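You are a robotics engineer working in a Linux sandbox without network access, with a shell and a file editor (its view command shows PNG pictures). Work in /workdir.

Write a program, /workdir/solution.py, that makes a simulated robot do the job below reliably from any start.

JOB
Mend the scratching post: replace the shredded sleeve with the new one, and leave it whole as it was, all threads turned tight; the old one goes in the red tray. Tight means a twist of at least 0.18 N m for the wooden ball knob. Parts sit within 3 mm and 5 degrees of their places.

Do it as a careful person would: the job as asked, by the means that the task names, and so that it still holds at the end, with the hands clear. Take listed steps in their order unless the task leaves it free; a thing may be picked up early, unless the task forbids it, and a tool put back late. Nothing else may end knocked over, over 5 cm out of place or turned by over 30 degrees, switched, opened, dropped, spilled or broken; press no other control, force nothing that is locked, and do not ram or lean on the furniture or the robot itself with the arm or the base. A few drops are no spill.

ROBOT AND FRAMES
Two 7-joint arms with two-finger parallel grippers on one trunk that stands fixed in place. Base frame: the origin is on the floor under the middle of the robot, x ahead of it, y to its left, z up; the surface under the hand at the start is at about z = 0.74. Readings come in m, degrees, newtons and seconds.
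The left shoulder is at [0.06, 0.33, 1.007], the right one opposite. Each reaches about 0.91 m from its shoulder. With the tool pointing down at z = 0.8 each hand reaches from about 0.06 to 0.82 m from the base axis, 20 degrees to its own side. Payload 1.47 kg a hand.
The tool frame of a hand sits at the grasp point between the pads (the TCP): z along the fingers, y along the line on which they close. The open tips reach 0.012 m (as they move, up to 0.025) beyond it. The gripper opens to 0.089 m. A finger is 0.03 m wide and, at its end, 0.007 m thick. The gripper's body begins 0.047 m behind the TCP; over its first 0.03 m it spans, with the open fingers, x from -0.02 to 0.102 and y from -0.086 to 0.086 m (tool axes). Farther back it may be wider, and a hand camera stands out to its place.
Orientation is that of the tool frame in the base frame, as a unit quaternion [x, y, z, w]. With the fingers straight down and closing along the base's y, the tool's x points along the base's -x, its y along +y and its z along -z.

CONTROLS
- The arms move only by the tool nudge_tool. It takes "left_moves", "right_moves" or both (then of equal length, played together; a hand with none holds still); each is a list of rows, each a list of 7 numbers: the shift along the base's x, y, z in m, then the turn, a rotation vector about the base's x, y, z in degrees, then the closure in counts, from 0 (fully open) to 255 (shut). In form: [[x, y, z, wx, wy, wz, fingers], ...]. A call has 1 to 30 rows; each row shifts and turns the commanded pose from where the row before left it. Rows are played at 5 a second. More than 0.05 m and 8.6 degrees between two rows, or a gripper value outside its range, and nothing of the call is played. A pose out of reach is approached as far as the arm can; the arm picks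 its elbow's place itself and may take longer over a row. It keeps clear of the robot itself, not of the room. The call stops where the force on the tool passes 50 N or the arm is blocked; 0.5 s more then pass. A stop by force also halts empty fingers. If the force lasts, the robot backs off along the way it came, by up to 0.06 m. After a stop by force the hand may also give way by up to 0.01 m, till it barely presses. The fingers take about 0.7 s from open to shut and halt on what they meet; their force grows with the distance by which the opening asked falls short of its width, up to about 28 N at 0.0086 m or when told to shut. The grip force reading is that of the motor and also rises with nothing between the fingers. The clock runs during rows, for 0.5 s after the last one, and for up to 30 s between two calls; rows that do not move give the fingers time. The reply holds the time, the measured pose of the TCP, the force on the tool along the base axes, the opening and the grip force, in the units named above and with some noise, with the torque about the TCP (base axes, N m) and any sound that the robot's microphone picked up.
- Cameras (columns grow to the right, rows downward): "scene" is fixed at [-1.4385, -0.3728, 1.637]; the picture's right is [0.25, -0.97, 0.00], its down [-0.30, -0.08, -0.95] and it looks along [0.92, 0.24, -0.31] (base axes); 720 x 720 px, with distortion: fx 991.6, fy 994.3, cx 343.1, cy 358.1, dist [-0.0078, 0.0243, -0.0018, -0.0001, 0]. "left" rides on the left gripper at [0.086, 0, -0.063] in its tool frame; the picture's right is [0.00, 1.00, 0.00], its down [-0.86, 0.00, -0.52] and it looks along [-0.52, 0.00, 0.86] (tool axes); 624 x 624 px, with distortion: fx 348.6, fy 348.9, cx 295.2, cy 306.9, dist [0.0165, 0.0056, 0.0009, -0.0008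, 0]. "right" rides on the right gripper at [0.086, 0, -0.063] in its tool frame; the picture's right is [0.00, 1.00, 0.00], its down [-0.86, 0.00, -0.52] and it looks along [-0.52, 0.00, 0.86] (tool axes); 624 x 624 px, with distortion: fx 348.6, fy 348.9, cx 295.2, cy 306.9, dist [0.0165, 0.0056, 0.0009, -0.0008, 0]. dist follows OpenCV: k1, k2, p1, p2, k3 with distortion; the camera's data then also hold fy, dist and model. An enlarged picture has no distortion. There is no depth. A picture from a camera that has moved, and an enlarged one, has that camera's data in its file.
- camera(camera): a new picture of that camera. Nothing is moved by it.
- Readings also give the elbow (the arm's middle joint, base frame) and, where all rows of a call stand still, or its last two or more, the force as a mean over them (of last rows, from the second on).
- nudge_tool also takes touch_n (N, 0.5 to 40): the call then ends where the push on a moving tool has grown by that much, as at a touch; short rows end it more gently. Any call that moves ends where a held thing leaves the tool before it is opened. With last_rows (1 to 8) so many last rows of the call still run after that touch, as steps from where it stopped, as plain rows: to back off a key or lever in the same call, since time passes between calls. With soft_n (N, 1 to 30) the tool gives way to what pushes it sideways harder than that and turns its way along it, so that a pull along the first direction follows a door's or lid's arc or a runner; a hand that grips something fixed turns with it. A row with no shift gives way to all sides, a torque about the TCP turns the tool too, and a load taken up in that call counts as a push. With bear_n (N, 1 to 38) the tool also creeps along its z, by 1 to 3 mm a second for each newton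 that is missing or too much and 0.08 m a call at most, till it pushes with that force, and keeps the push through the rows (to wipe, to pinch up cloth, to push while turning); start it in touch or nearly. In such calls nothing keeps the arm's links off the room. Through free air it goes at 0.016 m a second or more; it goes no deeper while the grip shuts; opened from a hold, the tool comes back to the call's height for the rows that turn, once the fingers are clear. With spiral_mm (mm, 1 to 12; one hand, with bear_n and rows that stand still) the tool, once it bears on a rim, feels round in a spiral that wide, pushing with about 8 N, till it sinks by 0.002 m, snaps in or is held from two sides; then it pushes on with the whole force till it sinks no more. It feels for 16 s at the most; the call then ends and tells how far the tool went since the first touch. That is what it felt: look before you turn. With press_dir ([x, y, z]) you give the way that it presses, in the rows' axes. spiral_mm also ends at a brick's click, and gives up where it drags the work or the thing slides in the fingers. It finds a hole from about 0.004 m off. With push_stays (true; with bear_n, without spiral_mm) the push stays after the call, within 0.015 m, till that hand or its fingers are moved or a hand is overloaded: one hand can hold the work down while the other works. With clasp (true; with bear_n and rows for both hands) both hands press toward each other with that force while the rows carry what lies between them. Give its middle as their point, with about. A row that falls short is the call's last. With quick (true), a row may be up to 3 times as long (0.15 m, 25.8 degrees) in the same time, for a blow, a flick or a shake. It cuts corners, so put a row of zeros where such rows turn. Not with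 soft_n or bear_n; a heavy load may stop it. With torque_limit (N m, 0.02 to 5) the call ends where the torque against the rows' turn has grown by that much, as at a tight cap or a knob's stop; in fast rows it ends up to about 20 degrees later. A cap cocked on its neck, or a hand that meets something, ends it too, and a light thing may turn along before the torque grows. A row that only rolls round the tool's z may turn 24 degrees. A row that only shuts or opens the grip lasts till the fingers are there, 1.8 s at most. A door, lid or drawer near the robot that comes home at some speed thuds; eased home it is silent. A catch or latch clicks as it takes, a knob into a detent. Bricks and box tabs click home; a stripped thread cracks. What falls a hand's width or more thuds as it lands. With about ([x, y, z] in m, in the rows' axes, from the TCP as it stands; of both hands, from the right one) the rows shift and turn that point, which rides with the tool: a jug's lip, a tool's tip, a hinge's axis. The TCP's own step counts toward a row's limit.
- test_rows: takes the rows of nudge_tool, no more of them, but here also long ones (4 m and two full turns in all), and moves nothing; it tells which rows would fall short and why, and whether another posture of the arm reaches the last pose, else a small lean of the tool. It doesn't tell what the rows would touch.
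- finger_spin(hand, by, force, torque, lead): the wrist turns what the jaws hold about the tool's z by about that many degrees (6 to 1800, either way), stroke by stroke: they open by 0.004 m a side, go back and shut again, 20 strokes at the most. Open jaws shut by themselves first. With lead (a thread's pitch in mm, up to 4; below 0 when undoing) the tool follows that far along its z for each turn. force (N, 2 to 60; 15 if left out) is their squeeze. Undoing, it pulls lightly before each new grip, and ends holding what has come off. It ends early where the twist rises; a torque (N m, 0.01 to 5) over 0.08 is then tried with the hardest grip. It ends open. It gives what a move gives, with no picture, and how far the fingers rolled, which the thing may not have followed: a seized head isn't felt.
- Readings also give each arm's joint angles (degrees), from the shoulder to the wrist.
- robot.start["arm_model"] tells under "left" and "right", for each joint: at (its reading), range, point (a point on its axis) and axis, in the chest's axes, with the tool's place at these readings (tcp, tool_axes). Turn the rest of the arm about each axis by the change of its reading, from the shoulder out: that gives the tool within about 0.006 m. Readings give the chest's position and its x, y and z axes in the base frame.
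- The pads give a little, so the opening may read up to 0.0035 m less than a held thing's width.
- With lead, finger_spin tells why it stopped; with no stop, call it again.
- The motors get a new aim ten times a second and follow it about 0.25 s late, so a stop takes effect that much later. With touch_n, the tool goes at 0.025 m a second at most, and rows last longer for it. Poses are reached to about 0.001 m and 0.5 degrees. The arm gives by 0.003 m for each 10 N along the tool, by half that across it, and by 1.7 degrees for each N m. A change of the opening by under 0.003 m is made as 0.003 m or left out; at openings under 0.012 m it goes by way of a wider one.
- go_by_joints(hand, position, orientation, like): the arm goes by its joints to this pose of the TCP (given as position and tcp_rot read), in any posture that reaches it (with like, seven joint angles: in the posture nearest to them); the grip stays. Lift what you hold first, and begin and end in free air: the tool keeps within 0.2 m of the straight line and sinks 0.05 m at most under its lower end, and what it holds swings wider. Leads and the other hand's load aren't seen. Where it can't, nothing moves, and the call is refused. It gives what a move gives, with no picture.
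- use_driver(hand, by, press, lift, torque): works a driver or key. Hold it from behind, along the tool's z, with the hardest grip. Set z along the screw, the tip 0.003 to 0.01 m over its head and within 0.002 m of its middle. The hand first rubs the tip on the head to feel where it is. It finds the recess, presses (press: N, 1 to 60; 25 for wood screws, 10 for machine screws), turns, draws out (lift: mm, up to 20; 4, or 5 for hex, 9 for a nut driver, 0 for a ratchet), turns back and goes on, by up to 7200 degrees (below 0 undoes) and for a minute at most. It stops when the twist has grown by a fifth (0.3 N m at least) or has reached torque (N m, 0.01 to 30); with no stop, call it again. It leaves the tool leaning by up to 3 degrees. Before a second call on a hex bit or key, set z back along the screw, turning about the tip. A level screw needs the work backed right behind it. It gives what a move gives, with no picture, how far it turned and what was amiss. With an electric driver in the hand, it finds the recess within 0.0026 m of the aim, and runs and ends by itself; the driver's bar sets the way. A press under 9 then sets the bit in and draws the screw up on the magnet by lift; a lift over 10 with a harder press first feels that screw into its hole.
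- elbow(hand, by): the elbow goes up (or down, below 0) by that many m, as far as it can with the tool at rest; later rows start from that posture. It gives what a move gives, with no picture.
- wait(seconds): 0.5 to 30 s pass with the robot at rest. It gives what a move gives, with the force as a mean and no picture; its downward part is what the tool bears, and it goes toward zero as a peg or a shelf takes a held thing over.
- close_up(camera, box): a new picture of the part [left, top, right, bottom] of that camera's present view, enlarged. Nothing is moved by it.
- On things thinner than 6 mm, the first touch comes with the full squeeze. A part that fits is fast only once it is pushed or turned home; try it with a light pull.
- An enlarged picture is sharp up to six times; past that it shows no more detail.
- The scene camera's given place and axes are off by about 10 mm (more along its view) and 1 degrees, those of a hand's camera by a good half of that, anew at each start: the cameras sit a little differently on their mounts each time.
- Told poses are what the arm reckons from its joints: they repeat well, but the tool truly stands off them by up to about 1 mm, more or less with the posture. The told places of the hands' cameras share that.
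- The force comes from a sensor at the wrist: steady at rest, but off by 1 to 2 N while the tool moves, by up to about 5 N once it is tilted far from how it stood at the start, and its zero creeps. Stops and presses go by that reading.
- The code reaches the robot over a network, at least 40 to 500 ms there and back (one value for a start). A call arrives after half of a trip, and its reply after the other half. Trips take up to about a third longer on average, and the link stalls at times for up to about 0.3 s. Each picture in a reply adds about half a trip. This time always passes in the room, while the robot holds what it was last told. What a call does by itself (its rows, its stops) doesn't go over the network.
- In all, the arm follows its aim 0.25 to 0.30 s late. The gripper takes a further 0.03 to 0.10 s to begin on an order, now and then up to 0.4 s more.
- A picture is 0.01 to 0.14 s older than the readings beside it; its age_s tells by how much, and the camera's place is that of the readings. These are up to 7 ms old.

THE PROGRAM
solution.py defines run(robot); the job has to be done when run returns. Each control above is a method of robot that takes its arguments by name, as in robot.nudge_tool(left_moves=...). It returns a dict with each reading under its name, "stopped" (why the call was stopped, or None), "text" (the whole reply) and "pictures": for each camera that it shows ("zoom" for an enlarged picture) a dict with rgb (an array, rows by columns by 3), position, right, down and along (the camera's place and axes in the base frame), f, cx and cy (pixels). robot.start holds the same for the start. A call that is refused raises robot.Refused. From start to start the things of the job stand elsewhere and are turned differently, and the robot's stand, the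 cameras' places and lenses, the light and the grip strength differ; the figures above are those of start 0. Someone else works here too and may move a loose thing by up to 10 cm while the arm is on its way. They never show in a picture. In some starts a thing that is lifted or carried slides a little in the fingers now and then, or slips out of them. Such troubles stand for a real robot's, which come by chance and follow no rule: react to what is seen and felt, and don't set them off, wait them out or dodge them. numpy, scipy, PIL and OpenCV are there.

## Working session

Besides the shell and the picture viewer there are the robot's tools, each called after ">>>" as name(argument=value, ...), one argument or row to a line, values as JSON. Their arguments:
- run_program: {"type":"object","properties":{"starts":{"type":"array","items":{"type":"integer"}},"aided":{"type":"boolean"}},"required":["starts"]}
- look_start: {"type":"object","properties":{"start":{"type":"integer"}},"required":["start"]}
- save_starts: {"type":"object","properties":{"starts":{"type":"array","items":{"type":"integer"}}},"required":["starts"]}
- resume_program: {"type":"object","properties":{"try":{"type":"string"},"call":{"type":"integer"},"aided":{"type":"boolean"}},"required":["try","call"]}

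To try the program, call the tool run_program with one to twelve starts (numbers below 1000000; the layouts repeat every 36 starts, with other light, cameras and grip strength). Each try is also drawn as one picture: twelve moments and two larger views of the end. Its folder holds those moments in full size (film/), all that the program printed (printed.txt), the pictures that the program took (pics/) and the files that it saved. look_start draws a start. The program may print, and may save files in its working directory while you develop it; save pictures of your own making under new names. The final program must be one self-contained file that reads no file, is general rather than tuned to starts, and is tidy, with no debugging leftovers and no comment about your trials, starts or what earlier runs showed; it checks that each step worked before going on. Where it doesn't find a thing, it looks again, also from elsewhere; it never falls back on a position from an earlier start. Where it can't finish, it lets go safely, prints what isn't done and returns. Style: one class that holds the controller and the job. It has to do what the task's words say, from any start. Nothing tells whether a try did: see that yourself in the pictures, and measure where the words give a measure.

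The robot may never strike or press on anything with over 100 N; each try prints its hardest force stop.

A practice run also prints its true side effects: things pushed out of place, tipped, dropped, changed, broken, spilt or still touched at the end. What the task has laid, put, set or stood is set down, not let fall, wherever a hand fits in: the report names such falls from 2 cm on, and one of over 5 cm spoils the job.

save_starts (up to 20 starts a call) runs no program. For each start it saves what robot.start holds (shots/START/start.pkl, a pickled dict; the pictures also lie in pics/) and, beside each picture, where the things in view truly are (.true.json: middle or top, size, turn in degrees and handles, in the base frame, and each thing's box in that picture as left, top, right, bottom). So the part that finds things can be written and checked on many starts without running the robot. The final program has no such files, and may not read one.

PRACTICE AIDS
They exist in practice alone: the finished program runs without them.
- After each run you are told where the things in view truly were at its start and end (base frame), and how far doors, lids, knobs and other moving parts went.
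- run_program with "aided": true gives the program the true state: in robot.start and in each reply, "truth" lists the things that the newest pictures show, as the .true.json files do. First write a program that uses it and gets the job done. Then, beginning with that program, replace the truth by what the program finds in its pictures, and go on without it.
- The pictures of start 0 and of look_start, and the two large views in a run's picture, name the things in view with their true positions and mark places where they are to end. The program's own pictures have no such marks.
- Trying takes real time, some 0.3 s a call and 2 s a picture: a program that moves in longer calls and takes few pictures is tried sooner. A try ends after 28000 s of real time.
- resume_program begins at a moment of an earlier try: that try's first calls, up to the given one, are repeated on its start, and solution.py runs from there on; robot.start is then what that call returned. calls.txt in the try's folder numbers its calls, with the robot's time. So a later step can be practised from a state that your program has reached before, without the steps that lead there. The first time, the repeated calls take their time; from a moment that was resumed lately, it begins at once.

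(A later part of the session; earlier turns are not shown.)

```bash
cd /workdir && ls && ls src runs | head -100 && cat build.sh && cat src/a_head.py src/b_kin.py src/c_plan.py
```

```text
an1.py
build.sh
cal0.pkl
cal0.py
cal1.py
devbase.py
drag.py
ds.py
ev1.py
ev1.sh
ev1s.py
ev1v.py
ev2.py
few.py
fv.py
hand0.py
kin.py
main.py
map0.py
mont.py
old_009.py
ov0.py
pics
plan_test.py
pt.sh
runs
sh.py
shots
smoke.py
solution.py
src
src_bak1
st1.py
st2.py
start0
sub.py
t1.py
t2.py
t3.py
t4.py
t5.py
t6.py
tools.py
v
x1.py
x2.py
runs:
003_start0
004_start0
005_start0
006_start0
007_start1
007_start10
007_start11
007_start12
007_start2
007_start3
007_start4
007_start5
007_start6
007_start7
007_start8
007_start9
008_start1
008_start10
008_start11
008_start13
008_start14
008_start15
008_start16
008_start17
008_start2
008_start46
008_start5
008_start82
009_start0
010_start0
011_start0
011_start22
011_start23
012_start0
012_start22
012_start23
013_start1
013_start10
013_start12
013_start18
013_start25
013_start28
013_start3
013_start30
013_start31
013_start34
013_start4
013_start7
014_start0
015_start0
016_start0
016_start12
016_start23
016_start33
017_start12
017_start23
017_start31
017_start37
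017_start39
017_start40
017_start43
017_start50
017_start54
017_start58
017_start61
017_start64
018_start43
019_start43
020_start0
020_start12
020_start23
020_start31
020_start43
020_start50
021_start0
021_start12
021_start23
021_start31
021_start37
021_start50
022_start0
022_start12
022_start23
022_start31
022_start37
022_start50
023_start0
024_start0
024_start1
024_start2
024_start23
024_start3
024_start4

src:
a_head.py
b_kin.py
c_plan.py
d2_fit.py
cd /workdir/src; cat a_head.py b_kin.py c_plan.py d_vision.py d2_fit.py e_job.py > ../main.py; cd ..
if [ -z "$1" ]; then cp main.py solution.py; else cat main.py src/dev.py > solution.py; [ -n "$2" ] && cat $2 >> solution.py; echo "KIND = $1" >> solution.py; fi
python3 -c "import ast;ast.parse(open('solution.py').read())"; wc -l main.py
"""Mend the scratching post: swap the shredded sleeve for the new one and screw the knob tight.

The hand cameras are calibrated from a survey of the table. Every part is then found by fitting its
outline in the pictures, right before it is gripped and again while it is held. The arm nearer to the
post works the knob; the right arm moves the sleeves with a slanted grip that passes by the rod.
Lengths are in m, angles in degrees, joint vectors in radians. A pose is (position, rotation matrix).
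"""
import itertools
from contextlib import suppress
from types import SimpleNamespace

import cv2
import numpy as np
from scipy.ndimage import map_coordinates
from scipy.optimize import least_squares
from scipy.spatial import KDTree
from scipy.spatial.transform import Rotation

UP = np.array([0.0, 0.0, 1.0])
HANDS = ("left", "right")

# The work. A part is placed by its foot (the middle of its bottom face) and its axis.
TABLE = 0.74
PLATE_TOP, PLATE_HALF = TABLE + 0.024, np.array([0.11, 0.11])
TRAY_FLOOR, TRAY_RIM, TRAY_HALF = TABLE + 0.004, TABLE + 0.025, np.array([0.06, 0.08])
ROD_RADIUS, ROD_CHAMFER, ROD_TOP, STUD_TOP = 0.011, 0.005, TABLE + 0.225, TABLE + 0.242
RADIUS, CORE_RADIUS, SLEEVE_LENGTH = 0.028, 0.022, 0.102
FLANGE, BALL_HEIGHT, BALL_RADIUS = 0.012, 0.039, 0.0197
LOWER_SEAT, UPPER_SEAT, KNOB_SEAT = (PLATE_TOP + n * SLEEVE_LENGTH for n in range(3))
MIDDLE = {"knob": BALL_HEIGHT, **dict.fromkeys(("blue", "old", "new"), SLEEVE_LENGTH / 2)}
BOXES = {"plate": (PLATE_HALF, PLATE_TOP), "tray": (TRAY_HALF, TRAY_RIM)}
OUTLINES = {"knob": (0, FLANGE, RADIUS - 0.0005), **dict.fromkeys(("blue", "old", "new"), (0.0007, SLEEVE_LENGTH - 0.0009, RADIUS - 0.0009))}
PITCH_MM, THREAD_DEGREES, STROKE, TIGHT_NM = 1.25, 2160.0, 64.0, 0.28
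LABELS = {"knob": "the knob", "blue": "the blue sleeve", "old": "the shredded sleeve", "new": "the new sleeve"}
PLAN = (("knob", "corner"), ("blue", "corner"), ("old", "tray"), ("new", "rod"), ("blue", "rod"), ("knob", "rod"))

# The hands.
OPEN = 0.089
FINGER_EDGES = np.array([[(0.015, 0.0081, -0.001), (0.015, 0.0081, 0.01)], [(0.015, 0.006, 0.0115), (0.015, 0.003, 0.0115)],
                         [(0.01, 0.0004, 0.0115), (-0.01, 0.0004, 0.0115)], [(-0.015, 0.0004, 0.008), (-0.015, 0.0004, -0.02)]])
SLEEVE_TILT, SLEEVE_GRIP, KNOB_GRIP, KNOB_LEAN = 48.0, 0.072, 0.041, -5.0
SAFE_HEIGHT = TABLE + 0.42
ROOM = 0.02
SURVEY = (("left", (0.36, 0.22, 1.18), 0, -5), ("left", (0.42, 0.24, 1.16), -70, 0), ("left", (0.46, 0.1, 1.16), 55, 8),
          ("right", (0.38, -0.14, 1.18), 15, 0), ("right", (0.38, -0.02, 1.18), 0, -8),
          ("right", (0.40, 0.08, 1.15), -25, -15), ("right", (0.50, -0.10, 1.15), 80, -12),
          ("right", (0.45, -0.20, 1.13), 60, 20))
SIDE_CHANGE, NO_WAY = 8.0, 1000.0
LEAST_FIT = {"close": 0.27, "far": 0.42, "post": 0.35, "rod": 0.42, "core": 0.2, "tray": 0.4, "far tray": 0.55}
TRIES = 12
LEVEL = np.eye(3)[:2]


class PostRepair:
    """Controller and job. A step that goes wrong raises RuntimeError and is tried anew."""

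    def __init__(self, robot):
        self.robot, self.setbacks = robot, (RuntimeError, robot.Refused)
        self.state = robot.start
        self.arms = {hand: self.read_arm(hand) for hand in HANDS}
        self.closure = {hand: 0 for hand in HANDS}
        self.loads = {hand: None for hand in HANDS}
        self.mounts = {hand: np.zeros(6) for hand in HANDS}
        self.hand = "right"
        self.knob_hand, self.knob_tilt = "right", 0.0
        self.plate, self.tray = (SimpleNamespace(middle=np.zeros(3), yaw=0.0) for _ in range(2))
        self.parts = {name: SimpleNamespace(foot=height * UP, axis=UP)
                      for name, height in (("old", LOWER_SEAT), ("blue", UPPER_SEAT), ("knob", KNOB_SEAT))}
        self.steps, self.threaded, self.tight = list(PLAN), THREAD_DEGREES, False
        self.corners, self.known_joints, self.rounds = {}, {}, 0
        self.clutter = KDTree(np.zeros((1, 3)))
        self.start_views = [self.view(hand, robot.start) for hand in HANDS]

    # ------------------------------------------------------------------ geometry and kinematics

    @staticmethod
    def unit(v):
        return v / np.maximum(np.linalg.norm(v, axis=-1, keepdims=True), 1e-12)

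    @staticmethod
    def turn(rotvec):
        return Rotation.from_rotvec(rotvec).as_matrix()

    @staticmethod
    def heading(yaw):
        return np.array([np.cos(np.radians(yaw)), np.sin(np.radians(yaw)), 0.0])

    @staticmethod
    def angle(a, b):
        return np.degrees(np.arctan2(np.linalg.norm(np.cross(a, b)), a @ b))

    def ring(self, axis, count):
        """Unit vectors at right angles to an axis, evenly spread."""
        first = self.unit(np.cross(UP if abs(axis[2]) < 0.9 else self.heading(90), axis))
        phase = np.linspace(0, 2 * np.pi, count, endpoint=False)
        return np.outer(np.cos(phase), first) + np.outer(np.sin(phase), np.cross(axis, first))

    @staticmethod
    def tool_axes(ahead, tilt, axis=UP):
        """Fingers pointing down the axis, then tilted toward ahead; the camera trails behind."""
        sin, cos = np.sin(np.radians(tilt)), np.cos(np.radians(tilt))
        x, z = -cos * ahead - sin * axis, sin * ahead - cos * axis
        return np.column_stack([x, np.cross(z, x), z])

    def read_arm(self, hand):
        model = self.state["arm_model"][hand]
        chest, origin = np.array(self.state["chest axes"]).T, np.array(self.state["chest position"])
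        axes = self.unit(np.array(model["axis"]) @ chest.T)
        limits = np.array(model["range"], float) + [6, -6]
        limits[5] = np.clip(limits[5], -70, 140)
        arm = SimpleNamespace(
            at=np.radians(model["at"]), limits=np.radians(limits), axes=axes,
            skew=np.cross(np.eye(3), axes[:, None]), points=np.array(model["point"]) @ chest.T + origin,
            tcp=chest @ model["tcp"] + origin,
            tool=Rotation.from_matrix(chest @ np.array(model["tool_axes"]).T).as_matrix())
        arm.shoulder = arm.points[0] * [1, 1, 0]
        return arm

    def forward(self, q):
        """Pose of the working hand at joints q, and each joint's place and axis."""
        arm = self.arms[self.hand]
        change = (q - arm.at)[:, None, None]
        turns = np.eye(3) + np.sin(change) * arm.skew + (1 - np.cos(change)) * arm.skew @ arm.skew
        rot, shift, points, axes = np.eye(3), np.zeros(3), [], []
        for point, axis, step in zip(arm.points, arm.axes, turns):
            points.append(rot @ point + shift)
            axes.append(rot @ axis)
            rot = rot @ step
            shift = points[-1] - rot @ point
        return (rot @ arm.tcp + shift, rot @ arm.tool), np.array(points), np.array(axes)

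    def inverse(self, pose, q):
        """Joints near q that reach the pose, or None."""
        low, high = self.arms[self.hand].limits.T
        for _ in range(40):
            (place, rot), points, axes = self.forward(q)
            error = np.r_[pose[0] - place, 0.3 * Rotation.from_matrix(pose[1] @ rot.T).as_rotvec()]
            if np.linalg.norm(error) < 4e-4:
                return q
            jacobian = np.vstack([np.cross(axes, place - points).T, 0.3 * axes.T])
            for _ in range(2):
                step = jacobian.T @ np.linalg.solve(jacobian @ jacobian.T + 1e-4 * np.eye(6), error)
                jacobian[:, ((q >= high) & (step > 0)) | ((q <= low) & (step < 0))] = 0
            q = np.clip(q + step * min(1, 0.4 / max(np.abs(step).max(), 1e-9)), low, high)
        return None

    def posture(self, pose):
        """Elbow-up joints for a pose, or None."""
        wrist = pose[0] - 0.25 * pose[1][:, 2] - self.arms[self.hand].shoulder
        swing = np.degrees(np.arctan2(wrist[1], wrist[0])) * (1 if self.hand == "right" else -1)
        seeds = [np.radians([swing, 10, 0, 90, twist, bend, roll]) for roll in range(-150, 151, 50)
                 for twist, bend in ((0, 80), (-55, 45), (55, 45))]
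        return self.inverse(pose, max(seeds, key=lambda q: np.trace(self.forward(q)[0][1].T @ pose[1])))

    def subdivide(self, poses, step, degrees=8.0):
        """Poses at short steps along straight lines through the given ones, without the first."""
        fine = []
        for (a, rot_a), (b, rot_b) in zip(poses, poses[1:]):
            spin = Rotation.from_matrix(rot_b @ rot_a.T).as_rotvec()
            count = int(max(np.linalg.norm(b - a) / step, np.degrees(np.linalg.norm(spin)) / degrees)) + 1
            fine += [(a + (b - a) * k / count, self.turn(spin * k / count) @ rot_a) for k in range(1, count + 1)]
        return fine

    def track(self, poses, q):
        """Joints along a path that begins at joints q, or None where the arm cannot follow it."""
        joints = [q]
        for pose in self.subdivide(poses, 0.03):
            q = self.inverse(pose, q)
            if q is None or np.abs(q - joints[-1]).max() > 0.6:
                return None
            joints.append(q)
        return joints

    # ------------------------------------------------------------------ room for the hand

    @staticmethod
    def fingertip(width):
        """How far the fingers reach beyond the TCP at an opening."""
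        return 0.025 - 0.013 * (width / OPEN) ** 3

    def hand_spheres(self, width, load):
        """Spheres (x, y, z, radius in the tool frame) that cover the hand and its load."""
        tip = self.fingertip(width)
        side = [(x, width / 2 + 0.005, tip - 0.005, 0.005) for x in (-0.011, 0, 0.011)]
        side += [(x, width / 2 + 0.007, tip - z, 0.008) for x in (-0.008, 0.008) for z in (0.018, 0.033)]
        side += [(0, width / 2 + 0.016, tip - 0.053, 0.014), (0, 0.05 + width / 3, tip - 0.078, 0.012),
                 (0.004, 0.027, -0.07, 0.027), (0.002, 0.02, -0.1, 0.033), (0, 0.01, -0.135, 0.04)]
        spheres = side + [(x, -y, z, r) for x, y, z, r in side]
        spheres += [(0, 0, z, 0.043) for z in (-0.17, -0.21, -0.25)]
        spheres += [(0.094, 0, -0.08, 0.024), (0.062, 0, -0.1, 0.012), (-0.044, 0, -0.1, 0.02)]
        for bottom, top, radius in self.cylinders(load.name) if load else []:
            disc = np.vstack([np.zeros(3), (radius - 0.005) * self.ring(load.axis, 10)])
            for height in np.linspace(bottom + 0.005, top - 0.005, int((top - bottom) / 0.025) + 1):
                spheres += [(*point, 0.005) for point in load.foot + height * load.axis + disc]
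        return np.array(spheres)

    @staticmethod
    def cylinders(name):
        """(bottom, top, radius) of the cylinders that enclose a part."""
        if name == "knob":
            return [(0, FLANGE, RADIUS), (FLANGE, BALL_HEIGHT + BALL_RADIUS, BALL_RADIUS)]
        return [(0, SLEEVE_LENGTH, RADIUS)]

    def inside(self, box, points):
        """Points in the level axes of the plate or the tray."""
        ahead = self.heading(box.yaw)
        return (points - box.middle) @ np.column_stack([ahead, np.cross(UP, ahead)])

    def on_rod(self, foot):
        return np.linalg.norm((foot - self.plate.middle)[:2]) < 0.01

    def gaps(self, points, skip=()):
        """Distance of each point from the nearest thing in the room, leaving out those named."""
        z = points[..., 2]
        outside = np.abs(self.inside(self.plate, points)) - PLATE_HALF
        plate = np.hypot(np.linalg.norm(np.maximum(outside, 0), axis=-1), np.maximum(z - PLATE_TOP, 0))
        outside = (np.abs(self.inside(self.tray, points)) - TRAY_HALF).max(axis=-1)
        rim = np.hypot(np.maximum(np.abs(outside + 0.003) - 0.003, 0), np.maximum(z - TRAY_RIM, 0))
        floor = z - np.where(outside < 0, TRAY_FLOOR, TABLE)
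        gap = np.minimum(np.minimum(plate, rim), floor + 0.008)  # a level floor needs less margin
        solids = [(arm.shoulder, UP, 0, TABLE + 0.4, 0.12) for arm in self.arms.values()]
        solids.append((np.zeros(3), UP, 0, TABLE + 1.0, 0.06))
        if "rod" not in skip:
            solids.append((self.plate.middle, UP, TABLE, STUD_TOP, ROD_RADIUS))
        for name, part in self.parts.items():
            if name not in skip:
                solids += [(part.foot, part.axis, *cylinder) for cylinder in self.cylinders(name)]
        for foot, axis, bottom, top, radius in solids:
            along = (points - foot) @ axis
            across = np.linalg.norm(points - foot - along[..., None] * axis, axis=-1)
            beyond = np.maximum(np.maximum(bottom - along, along - top), 0)
            gap = np.minimum(gap, np.hypot(np.maximum(across - radius, 0), beyond))
        return np.minimum(gap, self.clutter.query(points, distance_upper_bound=0.1)[0] - 0.012)

    def hand_room(self, poses, width, skip=(), load=None):
        """Least gap between the hand and the room at each pose."""
        spheres = self.hand_spheres(width, load)
        centres = np.array([place + spheres[:, :3] @ rot.T for place, rot in poses])
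        return (self.gaps(centres, skip) - spheres[:, 3]).min(axis=1)

    def forearm_room(self, joints):
        share = np.linspace(0, 0.6, 5)[:, None]
        links = [self.forward(q)[1] for q in joints]
        return self.gaps(np.array([(1 - share) * link[5] + share * link[3] for link in links])).min() - 0.055

    # ------------------------------------------------------------------ planning
< truncated lines 397-406 >
...s(self.heading(0), tilt) for tilt, _, _ in choices]
        return [SimpleNamespace(foot=np.array([short, 0, -height]) @ rot, axis=UP @ rot, cost=200 * short)
                for (_, height, short), rot in zip(choices, rots)]

    @staticmethod
    def steep(hold):
        """Whether the fingers point along the part's axis."""
        return hold.axis[2] < -0.95

    def stance(self, name, foot, axis, ahead, hold, width):
        """Poses for handling a part: at it, near it with open fingers, and with it lifted free."""
        side = self.unit(np.array([0, 1, 0]) - hold.axis[1] * hold.axis)
        rot = np.column_stack([ahead, np.cross(axis, ahead), axis]) @ [np.cross(side, hold.axis), side, hold.axis]
        place, raised = foot - rot @ hold.foot, rot
        lift = TRAY_RIM + ROOM + 0.005 - foot[2] if foot[2] < PLATE_TOP - 0.005 else 0.03
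        if axis[2] < 0.9:
            lift = 0.06
        elif self.on_rod(foot) and name == "knob":
            lift, raised = STUD_TOP + 0.01 - foot[2], self.turn(np.radians(KNOB_LEAN) * np.cross(ahead, UP)) @ rot
        elif self.on_rod(foot):
            lift = STUD_TOP + ROOM - foot[2]
        back = 0.045 * axis + 0.04 * ahead if self.steep(hold) else 0.048 * axis - 0.055 * ahead
        return SimpleNamespace(at=(place, rot), near=(place + back, raised),
                               above=(foot + lift * UP - raised @ hold.foot, raised),
                               foot=foot, axis=axis, ahead=ahead, hold=hold, width=width, q_near=None, q_above=None)

    def stances(self, name, foot, axis=UP, holds=None, side_costs=(0.0, 0.0)):
        """Stances at a part that the arm can take, best first: roomy, and easy on the wrist.

        A slanted hand comes from the arm's right (side 0) or left (side 1); a change of side takes
        a full roll of the wrist, so side_costs steers both ends of a carry to the same one.
        """
        outward = self.unit((foot - self.arms[self.hand].shoulder) * [1, 1, 0])
        lying = axis[2] < 0.7
        ends = [(foot, axis)] + [(foot + SLEEVE_LENGTH * axis, -axis)] * int(lying and name != "knob")
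        skip = (name, "rod") if self.on_rod(foot) else (name,)
        widths = (0.07,) if name == "knob" else (OPEN, 0.072)
        queue, shares = [], np.linspace(0, 1, 5)
        for end, hold, width in itertools.product(ends, holds or self.usual_holds(name, axis), widths):
            around = [self.stance(name, *end, ahead, hold, width) for ahead in self.ring(end[1], 36)]
            swept = [(one.at[0] + share * (pose[0] - one.at[0]), pose[1])
                     for one in around for pose in (one.near, one.above) for share in shares]
            for stance, room in zip(around, self.hand_room(swept, width, skip).reshape(36, -1).min(axis=1)):
                stance.room, stance.side = room, int(np.cross(outward, stance.ahead)[2] < 0)
                askew = self.angle(stance.ahead, outward) - (180 if self.steep(hold) else 60)
                stance.cost = ((max(0.035 - room, 0) / 0.012) ** 3 + hold.cost + 60 * (widths[0] - width)
                               + ((self.angle(stance.ahead, -UP) if lying else askew) / 55) ** 2
                               + (0 if lying or self.steep(hold) else side_costs[stance.side]))
                queue += [stance] * int(room > 0.004)
        while queue:
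            stance = queue.pop(np.argmin([stance.cost for stance in queue]))
            if stance.q_near is not None:
                yield stance
            elif self.fill_in_joints(stance, outward):
                queue.append(stance)

    def fill_in_joints(self, stance, outward):
        """Add the arm's postures and their cost to a stance; False if the arm cannot take it."""
        key = (self.hand, *np.round(np.r_[stance.at[0], stance.at[1].ravel(), stance.above[0]], 5))
        if key not in self.known_joints:
            q = self.posture(stance.at)
            spare = (stance.above[0] + 0.004 * (outward + UP), stance.above[1])
            backing = q is not None and self.track([stance.at, stance.near], q)
            self.known_joints[key] = backing, backing and self.track([stance.at, spare], q)
        backing, lifting = self.known_joints[key]
        if not lifting or self.forearm_room(backing + lifting) < 0.01:
            return False
        stance.q_near, stance.q_above = backing[-1], lifting[-1]
        bend, roll = np.degrees(backing + lifting)[:, 5:].T
        stance.cost += max(25 - bend.min(), 0) / 5 + max(np.abs(roll).max() - 150, 0) / 5
        return bend.min() > 10

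    def best_stance(self, name, *arguments):
        stance = next(self.stances(name, *arguments), None)
        if stance is None:
            raise RuntimeError(f"the hand has no room or reach for {LABELS[name]}")
        return stance

    def side_costs(self, name, foot):
        """How awkward it is to handle an upright part at a place, from either side."""
        working, self.hand = self.hand, self.hand_for(name)
        costs = np.full(2, NO_WAY)
        for stance in self.stances(name, foot, UP, self.usual_holds(name)[:1], (0.0, 0.5)):
            costs = np.minimum(costs, stance.cost + (SIDE_CHANGE * (np.arange(2) != stance.side) if name != "knob" else 0))
            if stance.cost >= costs.max():
                break
        self.hand = working
        return costs

    def hand_for(self, name):
        return self.knob_hand if name == "knob" else "right"

    def able_hand(self, name):
        """The usual hand for a part, or the other one if only that can take it where it is."""
        part, working = self.parts[name], self.hand
        for self.hand in sorted(HANDS, key=lambda hand: hand != self.hand_for(name)):
            if next(self.stances(name, part.foot, part.axis), None):
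                break
        able, self.hand = self.hand, working
        return able

    def seat(self, height):
        return self.plate.middle + height * UP

    def knob_seat(self):
        """Where the knob's foot is with its thread turned in as far as it has been."""
        return self.seat(KNOB_SEAT + (THREAD_DEGREES - self.threaded) / 360 * PITCH_MM / 1000)

    def corner(self, index):
        return self.seat(PLATE_TOP) + 0.118 * self.heading(self.plate.yaw + 45 + 90 * index)

    def goal(self, name, place):
        if place == "corner":
            return self.corner(self.corners[name])
        if place == "tray":
            return self.tray.middle + TRAY_FLOOR * UP
        return self.knob_seat() if name == "knob" else self.seat(UPPER_SEAT if name == "blue" else LOWER_SEAT)

    def plan_work(self):
        """Pick the knob's hand and its tilt, and the plate corners where two parts can wait."""
        self.knob_hand = min(HANDS, key=lambda hand: np.linalg.norm(self.plate.middle - self.arms[hand].shoulder))
        for self.knob_tilt in (0.0, -1.5, -3.0, -5.0):
            if self.side_costs("knob", self.seat(KNOB_SEAT)).min() < NO_WAY:
                break
        actual, costs = self.parts, {}
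        for corners in itertools.permutations(range(4), 2):
            self.parts, self.corners = dict(actual), dict(zip(("knob", "blue"), corners))
            costs[corners] = sum(4 * np.linalg.norm(self.corner(index) - self.tray.middle) for index in corners)
            for name, place in PLAN[:-1]:
                taking = self.side_costs(name, self.parts[name].foot) if place != "corner" else 0
                self.parts[name] = SimpleNamespace(foot=self.goal(name, place), axis=UP)
                costs[corners] += (taking + self.side_costs(name, self.parts[name].foot)).min()
        self.parts, self.corners = actual, dict(zip(("knob", "blue"), min(costs, key=costs.get)))

    def route(self, start, goal, q):
        """The shortest clear path from start (at joints q) to goal with its joints, or None."""
        width = self.reading("gripper_width")
        ends = self.hand_room([start, goal], width, load=self.held) - 0.003
        spin = Rotation.from_matrix(goal[1] @ start[1].T).as_rotvec()
        paths = [[start, goal]]
        for height in np.arange(max(start[0][2], goal[0][2]), SAFE_HEIGHT + 0.001, 0.03):
            for shares in ((0,), (0.35,), (0.65,), (1,), (0, 1)):
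                vias = [(np.r_[(start[0] + share * (goal[0] - start[0]))[:2], height],
                         self.turn(share * spin) @ start[1]) for share in shares]
                paths.append([start, *vias, goal])
        paths.sort(key=lambda path: sum(np.linalg.norm(b[0] - a[0]) for a, b in zip(path, path[1:])))
        for path in paths:
            poses = self.subdivide(path, 0.012, 5.0)
            away = np.array([[np.linalg.norm(pose[0] - end[0]) for end in (start, goal)] for pose in poses])
            needed = np.minimum(ROOM, (ends + 0.1 * np.maximum(away - 0.05, 0)).min(axis=1))
            if (self.hand_room(poses, width, load=self.held) >= needed).all():
                joints = self.track(path, q)
                if joints and self.forearm_room(joints) > 0.01:
                    return path, joints
        return None

    def way_up(self, pose, q):
        """A route from a pose to a place above everything on the table."""
        inward = self.unit((self.arms[self.hand].shoulder - pose[0]) * [1, 1, 0])
        for pull in (0, 0.05, 0.1, -0.05, 0.15, 0.2, 0.25):
            high = (np.r_[(pose[0] + pull * inward)[:2], max(SAFE_HEIGHT, pose[0][2])], pose[1])
            found = self.inverse(high, q) is not None and self.route(pose, high, q)
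            if found:
                return found
        raise RuntimeError("there is no clear way for the arm")

    # ------------------------------------------------------------------ motion

    @property
    def held(self):
        """The load of the working hand, or None."""
        return self.loads[self.hand]

    @held.setter
    def held(self, load):
        self.loads[self.hand] = load

    def reading(self, name):
        return self.state[f"{self.hand}_{name}"]

    def pose(self):
        return np.array(self.reading("position")), Rotation.from_quat(self.reading("tcp_rot")).as_matrix()

    def joints(self):
        return np.radians(self.reading("joint angles"))

    def command(self, control, **arguments):
        """Run a control, notice a lost load, and return why the call was stopped, if it was."""
        self.state = getattr(self.robot, control)(**arguments)
        stopped = self.state["stopped"] or ""
        if self.held and (self.reading("gripper_width") < self.held.width - 0.015 or "left the tool" in stopped):
            lost, self.held = self.held, None
            raise RuntimeError(f"{LABELS[lost.name]} slipped out of the fingers")
        return stopped

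    def play(self, rows, **options):
        """Play rows of shift and turn at the present closure; return why they were stopped."""
        rows = [[*map(float, row), self.closure[self.hand]] for row in rows]
        for first in range(0, len(rows), 30):
            stopped = self.command("nudge_tool", **{self.hand + "_moves": rows[first:first + 30]}, **options)
            if stopped:
                return stopped
        return ""

    def follow(self, poses, step, **options):
        poses = [self.pose(), *self.subdivide([self.pose(), *poses], step)]
        rows = [np.r_[b[0] - a[0], Rotation.from_matrix(b[1] @ a[1].T).as_rotvec(degrees=True)]
                for a, b in zip(poses, poses[1:])]
        return self.play(rows + [np.zeros(6)], **options)

    def move(self, *poses, step=0.04, **options):
        """Go through the poses in straight lines and make sure of having arrived."""
        for _ in range(2):
            stopped = self.follow(poses, step, **options)
            if stopped:
                raise RuntimeError(f"the arm was stopped: {stopped}")
            miss = np.linalg.norm(self.pose()[0] - poses[-1][0])
            if miss < 0.0012 or miss > 0.03:
                break
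            poses = poses[-1:]
        if miss > 0.005:
            raise RuntimeError("the arm fell short of its goal")

    def shifted(self, shift):
        place, rot = self.pose()
        return place + shift, rot

    def swing(self, pose, q, halvings=2):
        """Move by the joints, high above the table; a move that is refused is made in two halves."""
        try:
            stopped = self.command("go_by_joints", hand=self.hand, position=pose[0].tolist(), like=np.degrees(q).tolist(),
                                   orientation=Rotation.from_matrix(pose[1]).as_quat().tolist())
        except self.robot.Refused:
            if not halvings:
                raise
            half = (self.joints() + q) / 2
            place, rot = self.forward(half)[0]
            self.swing((np.r_[place[:2], max(place[2], SAFE_HEIGHT)], rot), half, halvings - 1)
            return self.swing(pose, q, halvings - 1)
        if stopped:
            raise RuntimeError(f"the arm was stopped: {stopped}")

    def rise(self):
        """Go above everything on the table; a load on the rod is first drawn off it."""
        if self.held and self.on_rod(self.load_foot()) and self.load_foot()[2] < STUD_TOP + 0.004:
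            self.move(self.shifted((STUD_TOP + 0.006 - self.load_foot()[2]) * UP), step=0.015)
        if self.pose()[0][2] < SAFE_HEIGHT - 0.045:
            self.move(*self.way_up(self.pose(), self.joints())[0][1:])

    def travel(self, goal, q, onward=()):
        """Go to a pose: directly if that is clear and the arm can go onward, else over the top to joints q."""
        found = self.route(self.pose(), goal, self.joints())
        if found and np.abs(found[1][-1] - q).max() < 1.0 and self.track([goal, *onward], found[1][-1]):
            path = found[0]
        else:
            path, joints = self.way_up(goal, q)
            path = path[::-1]
            self.rise()
            self.swing(path[0], joints[-1])
        self.move(*path[1:], step=0.03 if self.held else 0.04)

    def roll_wrist(self, q):
        """Roll the hand about its own axis till the last joint is that of q."""
        now = self.joints()
        self.move(*[self.forward(np.r_[now[:6], roll])[0] for roll in np.linspace(now[6], q[6], 4)[1:]])

    def set_fingers(self, width):
        self.closure[self.hand] = int(round(255 * (1 - width / OPEN)))
        self.play(np.zeros((2, 6)))

    def force(self):
        self.command("wait", seconds=0.5)
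        return np.array(self.reading("contact_force"))

    def use(self, hand):
        """Make a hand the working one; the other one first goes out of the way."""
        if hand != self.hand:
            self.rest()
            self.hand = hand

    def rest(self):
        side = 1 if self.hand == "left" else -1
        pose = (np.array([0.3, 0.56 * side, SAFE_HEIGHT + 0.04]), self.tool_axes(self.heading(-45 * side), 0))
        if np.linalg.norm(self.pose()[0] - pose[0]) > 0.02:
            self.rise()
            self.swing(pose, self.posture(pose))
```

```bash
cd /workdir && cat src/d_vision.py src/d2_fit.py
```

```text
    # ------------------------------------------------------------------ pictures

    def view(self, hand, reply):
        """An undistorted picture of a hand camera with its told place."""
        picture = reply["pictures"][hand]
        lens = np.array([[picture["f"], 0, picture["cx"]], [0, picture.get("fy", picture["f"]), picture["cy"]], [0, 0, 1]])
        told = np.column_stack([picture["right"], picture["down"], picture["along"]])
        view = SimpleNamespace(
            hand=hand, lens=lens, told=(np.array(picture["position"]), Rotation.from_matrix(told).as_matrix()),
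            rgb=cv2.undistort(np.asarray(picture["rgb"], np.uint8), lens, np.array(picture.get("dist", np.zeros(5)))),
            tool=(np.array(self.state[hand + "_position"]), Rotation.from_quat(self.state[hand + "_tcp_rot"]).as_matrix()),
            valid=cv2.undistort(np.ones(picture["rgb"].shape[:2], np.uint8), lens, np.array(picture.get("dist", np.zeros(5)))),
            width=self.state[hand + "_gripper_width"], load=self.held, layers={})
        view.eye, view.rot = self.camera_pose(view, self.mounts[hand])
        return view

    def look(self):
        self.command("wait", seconds=0.5)
        return self.view(self.hand, self.robot.camera(camera=self.hand))

    def camera_pose(self, view, mount):
        place, rot = view.told
        return place + rot @ mount[:3], rot @ self.turn(mount[3:])

    @staticmethod
    def project(view, points):
        local = (points - view.eye) @ view.rot
        return (local / np.maximum(local[..., 2:], 1e-3)) @ view.lens[:2].T

    @staticmethod
    def match_features(views):
        """Pairs of views (i, j) and the rays in each to the same feature."""
        sift = cv2.SIFT_create(2500, contrastThreshold=0.02, enable_precise_upscale=True)
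        features, matches = [], []
        for view in views:
            keys, codes = sift.detectAndCompute(cv2.cvtColor(view.rgb, cv2.COLOR_RGB2GRAY), None)
            pixels = np.array([(*key.pt, 1.0) for key in keys])
            features.append((pixels, np.sqrt(codes / codes.sum(axis=1, keepdims=True))))
        for (i, (pixels_i, codes_i)), (j, (pixels_j, codes_j)) in itertools.combinations(enumerate(features), 2):
            unlike = 1 - codes_i @ codes_j.T
            partner = unlike.argmin(axis=1)
            best, second = np.partition(unlike, 1, axis=1)[:, :2].T
            good = (best < 0.64 * second) & (unlike.argmin(axis=0)[partner] == np.arange(len(partner)))
            good &= np.linalg.norm(pixels_i - pixels_j[partner], axis=1) > 4  # else it is on the hand itself
            matches += [(i, j, a, b) for a, b in zip(pixels_i[good] @ np.linalg.inv(views[i].lens).T,
                                                     pixels_j[partner[good]] @ np.linalg.inv(views[j].lens).T)]
        return [np.array(column) for column in zip(*matches)]

    def finger_target(self, views):
        """A view of an open hand, points on its fingers' edges, and each pixel's distance from those edges."""
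        brightest = np.max([cv2.cvtColor(view.rgb, cv2.COLOR_RGB2GRAY) for view in views], axis=0)
        clear = cv2.threshold((45 * np.log(brightest + 10.0)).astype(np.uint8), 0, 1, cv2.THRESH_OTSU)[1]
        distance = cv2.distanceTransform(clear, cv2.DIST_L2, 0) - cv2.distanceTransform(1 - clear, cv2.DIST_L2, 0)
        edges = np.linspace(FINGER_EDGES[:, 0], FINGER_EDGES[:, 1], 25).reshape(-1, 3) + [0, views[-1].width / 2, 0]
        place, rot = views[-1].tool
        return views[-1], place + np.vstack([edges, edges * [1, -1, 1]]) @ rot.T, cv2.GaussianBlur(distance, (0, 0), 1)

    def calibrate(self, views):
        """Find how the cameras sit: rays to the same feature meet, and the fingers show where they are.

        Returns the features' places.
        """
        first, second, rays_a, rays_b = self.match_features(views)
        targets = [self.finger_target([view for view in views if view.hand == hand]) for hand in HANDS]

        def finger_misses(mounts):
            for (view, edges, distance), mount in zip(targets, mounts.reshape(2, 6)):
                view.eye, view.rot = self.camera_pose(view, mount)
                yield map_coordinates(distance, self.project(view, edges).T[::-1], order=1, output=float, mode="nearest")

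        def rays(mounts):
            poses = [self.camera_pose(view, mounts.reshape(2, 6)[HANDS.index(view.hand)]) for view in views]
            eyes, rots = (np.array(column) for column in zip(*poses))
            return (eyes[first], eyes[second] - eyes[first],
                    np.einsum("nij,nj->ni", rots[first], rays_a), np.einsum("nij,nj->ni", rots[second], rays_b))

        def misses(mounts):
            _, base, a, b = rays(mounts)
            normal_a, normal_b = np.cross(base, a), np.cross(base, b)
            return views[0].lens[0, 0] * (a * normal_b).sum(axis=1) / np.sqrt((normal_a ** 2 + normal_b ** 2).sum(axis=1))

        mounts, spread = np.zeros(12), np.tile([0.008] * 3 + [0.015] * 3, 2)
        for gate, finger_gate, scale in ((25, 0, 4.0), (6, 0, 1.0), (6, 14, 3.0), (3, 4, 0.7)):
            keep, sure = np.abs(misses(mounts)) < gate, np.abs([*finger_misses(mounts)]) < finger_gate
            mounts = least_squares(
                lambda x: np.r_[misses(x)[keep], np.array([*finger_misses(x)])[sure], 0.3 * x / spread],
                mounts, loss="cauchy", f_scale=scale, x_scale=spread).x
        if keep.sum() < 100:
            raise RuntimeError("the pictures have too little in common to calibrate the cameras")
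        self.mounts = dict(zip(HANDS, mounts.reshape(2, 6)))
        for view in views:
            view.eye, view.rot = self.camera_pose(view, self.mounts[view.hand])
        eye, base, a, b = (column[keep] for column in rays(mounts))
        normal = np.cross(a, b)
        return eye + a * ((np.cross(base, b) * normal).sum(axis=1) / (normal ** 2).sum(axis=1))[:, None]

    def map_clutter(self, points):
        """Keep the well confirmed points that stand on the table apart from the work, as columns."""
        points = points[(points[:, 2] > TABLE + 0.02) & (points[:, 2] < SAFE_HEIGHT) & (points[:, 0] > 0.15)]
        points = points[KDTree(points).query_ball_point(points, 0.012, return_length=True) >= 3]
        apart = (np.abs(self.inside(self.plate, points)) > PLATE_HALF + 0.01).any(axis=1)
        apart &= (np.abs(self.inside(self.tray, points)) > TRAY_HALF + 0.015).any(axis=1)
        apart &= np.linalg.norm((points - self.parts["new"].foot)[:, :2], axis=1) > RADIUS + 0.025
        columns = [(x, y, z) for x, y, top in points[apart] for z in np.arange(top, TABLE, -0.015)]
        self.clutter = KDTree(np.unique(np.round(np.array(columns + [(0, 0, 0)]) / 0.008), axis=0) * 0.008)

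    def look_around(self):
        """Views over the table, each round from other spots; a hand with a load waits aside."""
        aside = 0.05 * min(self.rounds, 1) * self.heading(137 * self.rounds)
        self.rounds += 1
        views = []
        for hand, place, yaw, tilt in sorted(SURVEY, key=lambda spot: spot[0] != self.hand):
            if not self.loads[hand]:
                self.use(hand)
                pose = (place + aside, self.tool_axes(self.heading(yaw), tilt))
                q = self.posture(pose)
                self.rise()
                with suppress(self.robot.Refused):
                    if q is not None:
                        self.swing(pose, q)
                        views.append(self.look())
        return views

    # ------------------------------------------------------------------ finding things by their outlines

    def outline(self, view, name, feet, axes, band, count):
        """Points inside and outside the outline that a thing shows the camera, one row for each pose.

        The axis of the plate or the tray is its level heading.
        """
        feet, axes, sight = feet[:, None], axes[:, None], view.eye - feet[:, None]
        share = (2 * np.arange(count)[:, None] + 1) / count - 1
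        grow = band * (0.15 + 0.85 * (0.618 * np.arange(count)[:, None] % 1)) * np.array([-1, 1])[:, None, None, None]
        pieces = []
        if name == "core":
            return feet + (CORE_RADIUS + grow) * self.ring(UP, count)
        if name in BOXES:
            (length, width), top = BOXES[name]
            across = np.cross(UP, axes)
            for out, along, reach, span in ((axes, across, length, width), (across, axes, width, length)):
                for sign in (-1, 1):
                    wall_seen = sign * (sight * out).sum(axis=-1, keepdims=True) > reach
                    pieces.append(feet + sign * (reach + grow) * out + 0.8 * span * share * along
                                  + np.where(wall_seen, TABLE, top) * UP)
            return np.concatenate(pieces, axis=2)
        bottom, top, radius = self.bare_rod() if name == "rod" else OUTLINES[name]
        height = (sight * axes).sum(axis=-1, keepdims=True)
        toward = self.unit(sight - height * axes)
        side = np.cross(axes, toward)
        graze = np.arccos(np.minimum(radius / (sight * toward).sum(axis=-1, keepdims=True), 1))
        flank = (bottom + top + 0.9 * share * (top - bottom)) / 2
        curves = [(sign * graze, flank) for sign in (-1, 1)] * (name != "knob")
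        for hidden, level in ((height > bottom, bottom - grow), (height < top, top + grow)):
            curves.append((np.where(hidden, share * graze, np.pi + share * (np.pi - graze)), level))
        for phase, level in curves:
            pieces.append(feet + level * axes + (radius + grow) * (np.cos(phase) * toward + np.sin(phase) * side))
        if name == "knob":
            sight = sight - BALL_HEIGHT * axes
            seen = BALL_RADIUS / np.sqrt(1 - BALL_RADIUS ** 2 / (sight ** 2).sum(axis=-1, keepdims=True))
            for phase in (np.pi * share / 2, np.pi * share / 2 + np.pi):
                rim = np.cos(phase) * side + np.sin(phase) * np.cross(self.unit(sight), side)
                pieces.append(feet + BALL_HEIGHT * axes + (seen + grow) * rim)
        return np.concatenate(pieces, axis=2)

    def bare_rod(self):
        covered = [part.foot[2] + SLEEVE_LENGTH for part in self.parts.values() if self.on_rod(part.foot)]
        return min(max(covered, default=PLATE_TOP), ROD_TOP), ROD_TOP - ROD_CHAMFER, ROD_RADIUS

    def layers(self, view, name):
        """A picture as brightness, warmth, likeness to a thing's colour, and where the hand leaves it free."""
        if name not in view.layers:
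            smooth = cv2.GaussianBlur(view.rgb.astype(np.float32), (0, 0), 0.8)
            red, green, blue = np.log((smooth + 4) / (290 - smooth)).transpose(2, 0, 1)
            warmth = red - blue
            redness = np.clip((red - green - 0.55 * np.abs(warmth)) / 0.2 - 0.5, 0, 1) * np.clip(warmth / 0.3 - 0.7, 0, 1)
            likeness = {"tray": redness, "blue": np.clip(-warmth / 0.7 - 1, 0, 1), "plate": np.clip(warmth, -1, 0.8) + 0.5
                        }.get(name, np.clip((warmth - 0.35) / 0.75, 0, 1) * (1 - redness))
            free = cv2.erode(view.valid, np.ones((5, 5)), borderValue=0)
            (place, rot), tip, half = view.tool, self.fingertip(view.width) + 0.002, view.width / 2
            covers = [place + np.array([(x, side * y, z) for x in (-0.018, 0.018) for y, z in (
                (half - 0.001, tip), (half + 0.012, tip), (half, -0.045), (half + 0.045, -0.045))]) @ rot.T for side in (-1, 1)]
            if view.load and view.load.name != name:
                covers.append(self.outline(view, view.load.name, (place + rot @ view.load.foot)[None],
                                           (rot @ view.load.axis)[None], 0.003, 12)[1, 0])
            for cover in covers:
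                cv2.fillConvexPoly(free, cv2.convexHull(self.project(view, cover).astype(np.int32)), 0)
            view.layers[name] = np.dstack([green, warmth, likeness, free]).astype(np.float32)
        return view.layers[name]

    def contrast(self, views, names, poses, band, count=24):
        """For each pose (foot, axis): how well the outlines of things stand out, and how much of them shows.

        Names map to heights above the foot. The band is how far off an outline may be.
        """
        total, shown = np.zeros((2, len(poses)))
        for view, (name, height) in itertools.product(views, names.items()):
            pixel = np.linalg.norm(np.r_[poses[0, :2], max(poses[0, 2] + height, TABLE)] - view.eye) / view.lens[0, 0]
            points = self.outline(view, name, poses[:, :3] + height * UP, self.unit(poses[:, 3:]), max(band, 3 * pixel), count)
            inner, outer = (cv2.remap(self.layers(view, name), pixels, None, cv2.INTER_LINEAR)
                            for pixels in np.clip(self.project(view, points), -9, 9999).astype(np.float32))
            step = np.linalg.norm(inner[..., :2] - outer[..., :2], axis=-1)
            free = inner[..., 3] * outer[..., 3]
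            total += (free * (inner[..., 2] - outer[..., 2] + inner[..., 2] * step / (step + 0.5))).mean(axis=1) / 2
            shown += free.mean(axis=1)
        return total, shown

    def fit(self, views, names, foot, axis, shifts, turns=(), pivot=0.0):
        """The pose within some shifts and turns (about a point on the axis) at which outlines fit best."""
        start = np.r_[foot, axis]
        sways = [np.cross(np.radians(turn), axis) for turn in turns]
        basis = np.array([np.r_[shift, 0, 0, 0] for shift in shifts] + [np.r_[-pivot * sway, sway] for sway in sways])
        random, band = np.random.default_rng(0), min(np.abs(basis[:, :3]).max() / 2, 0.008)
        trials = random.uniform(-1, 1, (60 * len(basis) ** 2, len(basis)))
        for _ in range(4 + 2 * len(basis)):
            scores = self.contrast(views, names, start + trials @ basis, band)[0] - 0.03 * np.abs(trials).sum(axis=1)
            best = trials[np.argsort(-scores)[:12 + 4 * len(basis)]]
            trials = np.clip(random.multivariate_normal(best.mean(axis=0), 1.8 * np.cov(best.T), 60 * len(basis)), -1.2, 1.2)
            band *= 0.7
        pose = start + best.mean(axis=0) @ basis
        total, shown = self.contrast(views, names, pose[None], 0.003)
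        return SimpleNamespace(foot=pose[:3], axis=self.unit(pose[3:]), quality=total[0] / max(shown[0], 0.25 * len(views)))

    def search(self, views, names, poses, *freedom):
        """Fit from the most promising of many poses and return the best result."""
        scores = np.concatenate([self.contrast(views, names, chunk, 0.02, 8)[0]
                                 for chunk in np.array_split(poses, len(poses) // 2000 + 1)])
        fits = []
        for _ in range(min(len(poses), 4)):
            pose = poses[np.argmax(scores)]
            scores[np.linalg.norm((poses - pose) * [1, 1, 1, 0.05, 0.05, 0.05], axis=1) < 0.03] = -np.inf
            fits.append(self.fit(views, names, pose[:3], pose[3:], *freedom))
        return max(fits, key=lambda fit: fit.quality)

    @staticmethod
    def table_poses(step, axes):
        return np.array([(x, y, 0, *axis) for x in np.arange(0.14, 0.92, step) for y in np.arange(-0.5, 0.55, step)
                         for axis in axes])

    @staticmethod
    def found(fit, kind, label):
        if fit.quality < LEAST_FIT[kind]:
            raise RuntimeError(f"{label} is not seen")
        return fit

    @staticmethod
    def yaw_of(axis):
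        return np.degrees(np.arctan2(axis[1], axis[0]))

    def move_post(self, foot):
        """Take note of where the post stands; what is on its plate goes along."""
        shift = (foot - self.plate.middle) * [1, 1, 0]
        for part in self.parts.values():
            if (np.abs(self.inside(self.plate, part.foot)) < PLATE_HALF).all():
                part.foot = part.foot + shift
        self.plate.middle = self.plate.middle + shift

    def post_outlines(self):
        names = {name: part.foot[2] for name, part in self.parts.items() if self.on_rod(part.foot)}
        return names if "blue" in names else {"rod": 0.0, **names}

    def find_post(self, views):
        """Find where the post stands, by what is on its rod, and how its plate is turned."""
        fit = self.fit(views, self.post_outlines(), self.plate.middle, UP, 0.012 * LEVEL)
        if fit.quality < LEAST_FIT["far"]:
            fit = self.search(views, self.post_outlines(), self.table_poses(0.012, [UP]), 0.012 * LEVEL)
        self.move_post(self.found(fit, "post", "the post").foot)
        poses = np.array([np.r_[fit.foot, self.heading(self.plate.yaw + turn)] for turn in range(-44, 45, 2)])
        self.plate.yaw = self.yaw_of(poses[np.argmax(self.contrast(views, {"plate": 0}, poses, 0.006)[0]), 3:])

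    def find_rod(self, views):
        """Measure the rod's place from close by; inside the blue sleeve, it goes by that sleeve's core."""
        names = self.post_outlines()
        kind, names = ("rod", names) if "rod" in names else ("core", {"core": KNOB_SEAT})
        self.move_post(self.found(self.fit(views, names, self.plate.middle, UP, 0.012 * LEVEL), kind, "the rod").foot)

    def find_tray(self, views, anywhere=False):
        freedom = (0.016 * LEVEL, [16 * UP])
        fit = self.fit(views, {"tray": 0}, self.tray.middle, self.heading(self.tray.yaw), *freedom)
        kind = "far tray" if anywhere else "tray"
        if anywhere and fit.quality < LEAST_FIT[kind] + 0.1:
            poses = self.table_poses(0.02, [self.heading(yaw) for yaw in range(0, 180, 20)])
            fit = self.search(views, {"tray": 0}, poses, *freedom)
        self.tray = SimpleNamespace(middle=self.found(fit, kind, "the red tray").foot, yaw=self.yaw_of(fit.axis))

    def ground(self, points):
        """The height of the table, the plate or the tray under points."""
        on_plate = (np.abs(self.inside(self.plate, points)) < PLATE_HALF).all(axis=-1)
        in_tray = (np.abs(self.inside(self.tray, points)) < TRAY_HALF).all(axis=-1)
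        return np.where(on_plate, PLATE_TOP, np.where(in_tray, TRAY_FLOOR, TABLE))

    def refit(self, views, name):
        """Fit a part close to where it is thought to be."""
        part = self.parts[name]
        return self.fit(views, {name: 0}, part.foot, part.axis, 0.012 * LEVEL, [12 * UP] * int(part.axis[2] < 0.9), MIDDLE[name])

    def locate(self, views, name):
        """Find a part anywhere: back on the rod, standing, or lying on its side."""
        middle, dip, height = (BALL_HEIGHT, 0.26, BALL_RADIUS) if name == "knob" else (MIDDLE[name], 0.0, RADIUS)
        standing = self.table_poses(0.012, [UP])
        standing[:, 2] = self.ground(standing[:, :3])
        lying = self.table_poses(0.016, [self.unit(self.heading(yaw) - dip * UP) for yaw in range(0, 360 if dip else 180, 30)])
        lying[:, 2] = self.ground(lying[:, :3]) + height
        lying[:, :3] -= middle * lying[:, 3:]
        standing, lying = (poses[self.gaps(poses[:, :3] + middle * poses[:, 3:]) > 0.008] for poses in (standing, lying))
        stacked = sum(self.on_rod(part.foot) for part in self.parts.values())
        seat = self.knob_seat() if name == "knob" else self.seat(LOWER_SEAT + stacked * SLEEVE_LENGTH)
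        fits = [self.fit(views, {name: 0}, seat, UP, 0.002 * LEVEL), self.search(views, {name: 0}, standing, 0.012 * LEVEL),
                self.search(views, {name: 0}, lying, 0.016 * np.eye(3), 20 * np.eye(3), middle)]
        self.parts[name] = self.found(max(fits, key=lambda fit: fit.quality), "far", LABELS[name])

    def find_work(self, views):
        """Find the post, the tray, and each part that is not in the hand."""
        self.find_post(views)
        self.find_tray(views, anywhere=True)
        for name in list(self.parts):
            if not self.on_rod(self.parts[name].foot):
                self.parts[name] = self.refit(views, name)
                if self.parts[name].quality < LEAST_FIT["far"]:
                    del self.parts[name]
        carried = [load.name for load in self.loads.values() if load]
        for name in LABELS:
            if name not in [*self.parts, *carried]:
                self.locate(views, name)

    def survey(self):
        """Look over the table with both hands; calibrate the cameras, find everything and plan the work."""
        self.use("left")
        views = self.start_views + self.look_around()
        points = self.calibrate(views)
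        self.find_work(views)
        self.map_clutter(points)
        self.plan_work()

    def recheck(self, name):
        """Take a close look at a part and return how far it is from where it was thought to be."""
        view, before = self.look(), self.parts[name].foot
        fit = self.refit([view], name)
        if fit.quality < LEAST_FIT["close"]:
            del self.parts[name]
            raise RuntimeError(f"{LABELS[name]} is not where it was")
        if self.on_rod(before):
            self.move_post(fit.foot)
        else:
            self.parts[name] = fit
        return np.linalg.norm(self.parts[name].foot - before)

    def check_load(self):
        """Measure how the load sits in the fingers and return the view."""
        view, held = self.look(), self.held
        place, rot = view.tool
        foot, axis, side = place + rot @ held.foot, rot @ held.axis, rot[:, 1]
        ahead, knob = self.unit(np.cross(side, axis)), held.name == "knob"
        fits = [self.fit([view], {held.name: 0}, foot, axis, [0.5 * slide * ahead, 0.002 * side, slide * axis],
                         [sway * side] + [sway * ahead] * knob, (place - foot) @ axis)
                for slide, sway in ((0.006, 4), (0.014, 25) if knob else (0.04, 12))]
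        fit = self.found(fits[int(fits[1].quality > fits[0].quality + 0.01)], "close", LABELS[held.name] + " in the hand")
        held.foot, held.axis = (fit.foot - place) @ rot, fit.axis @ rot
        return view
```

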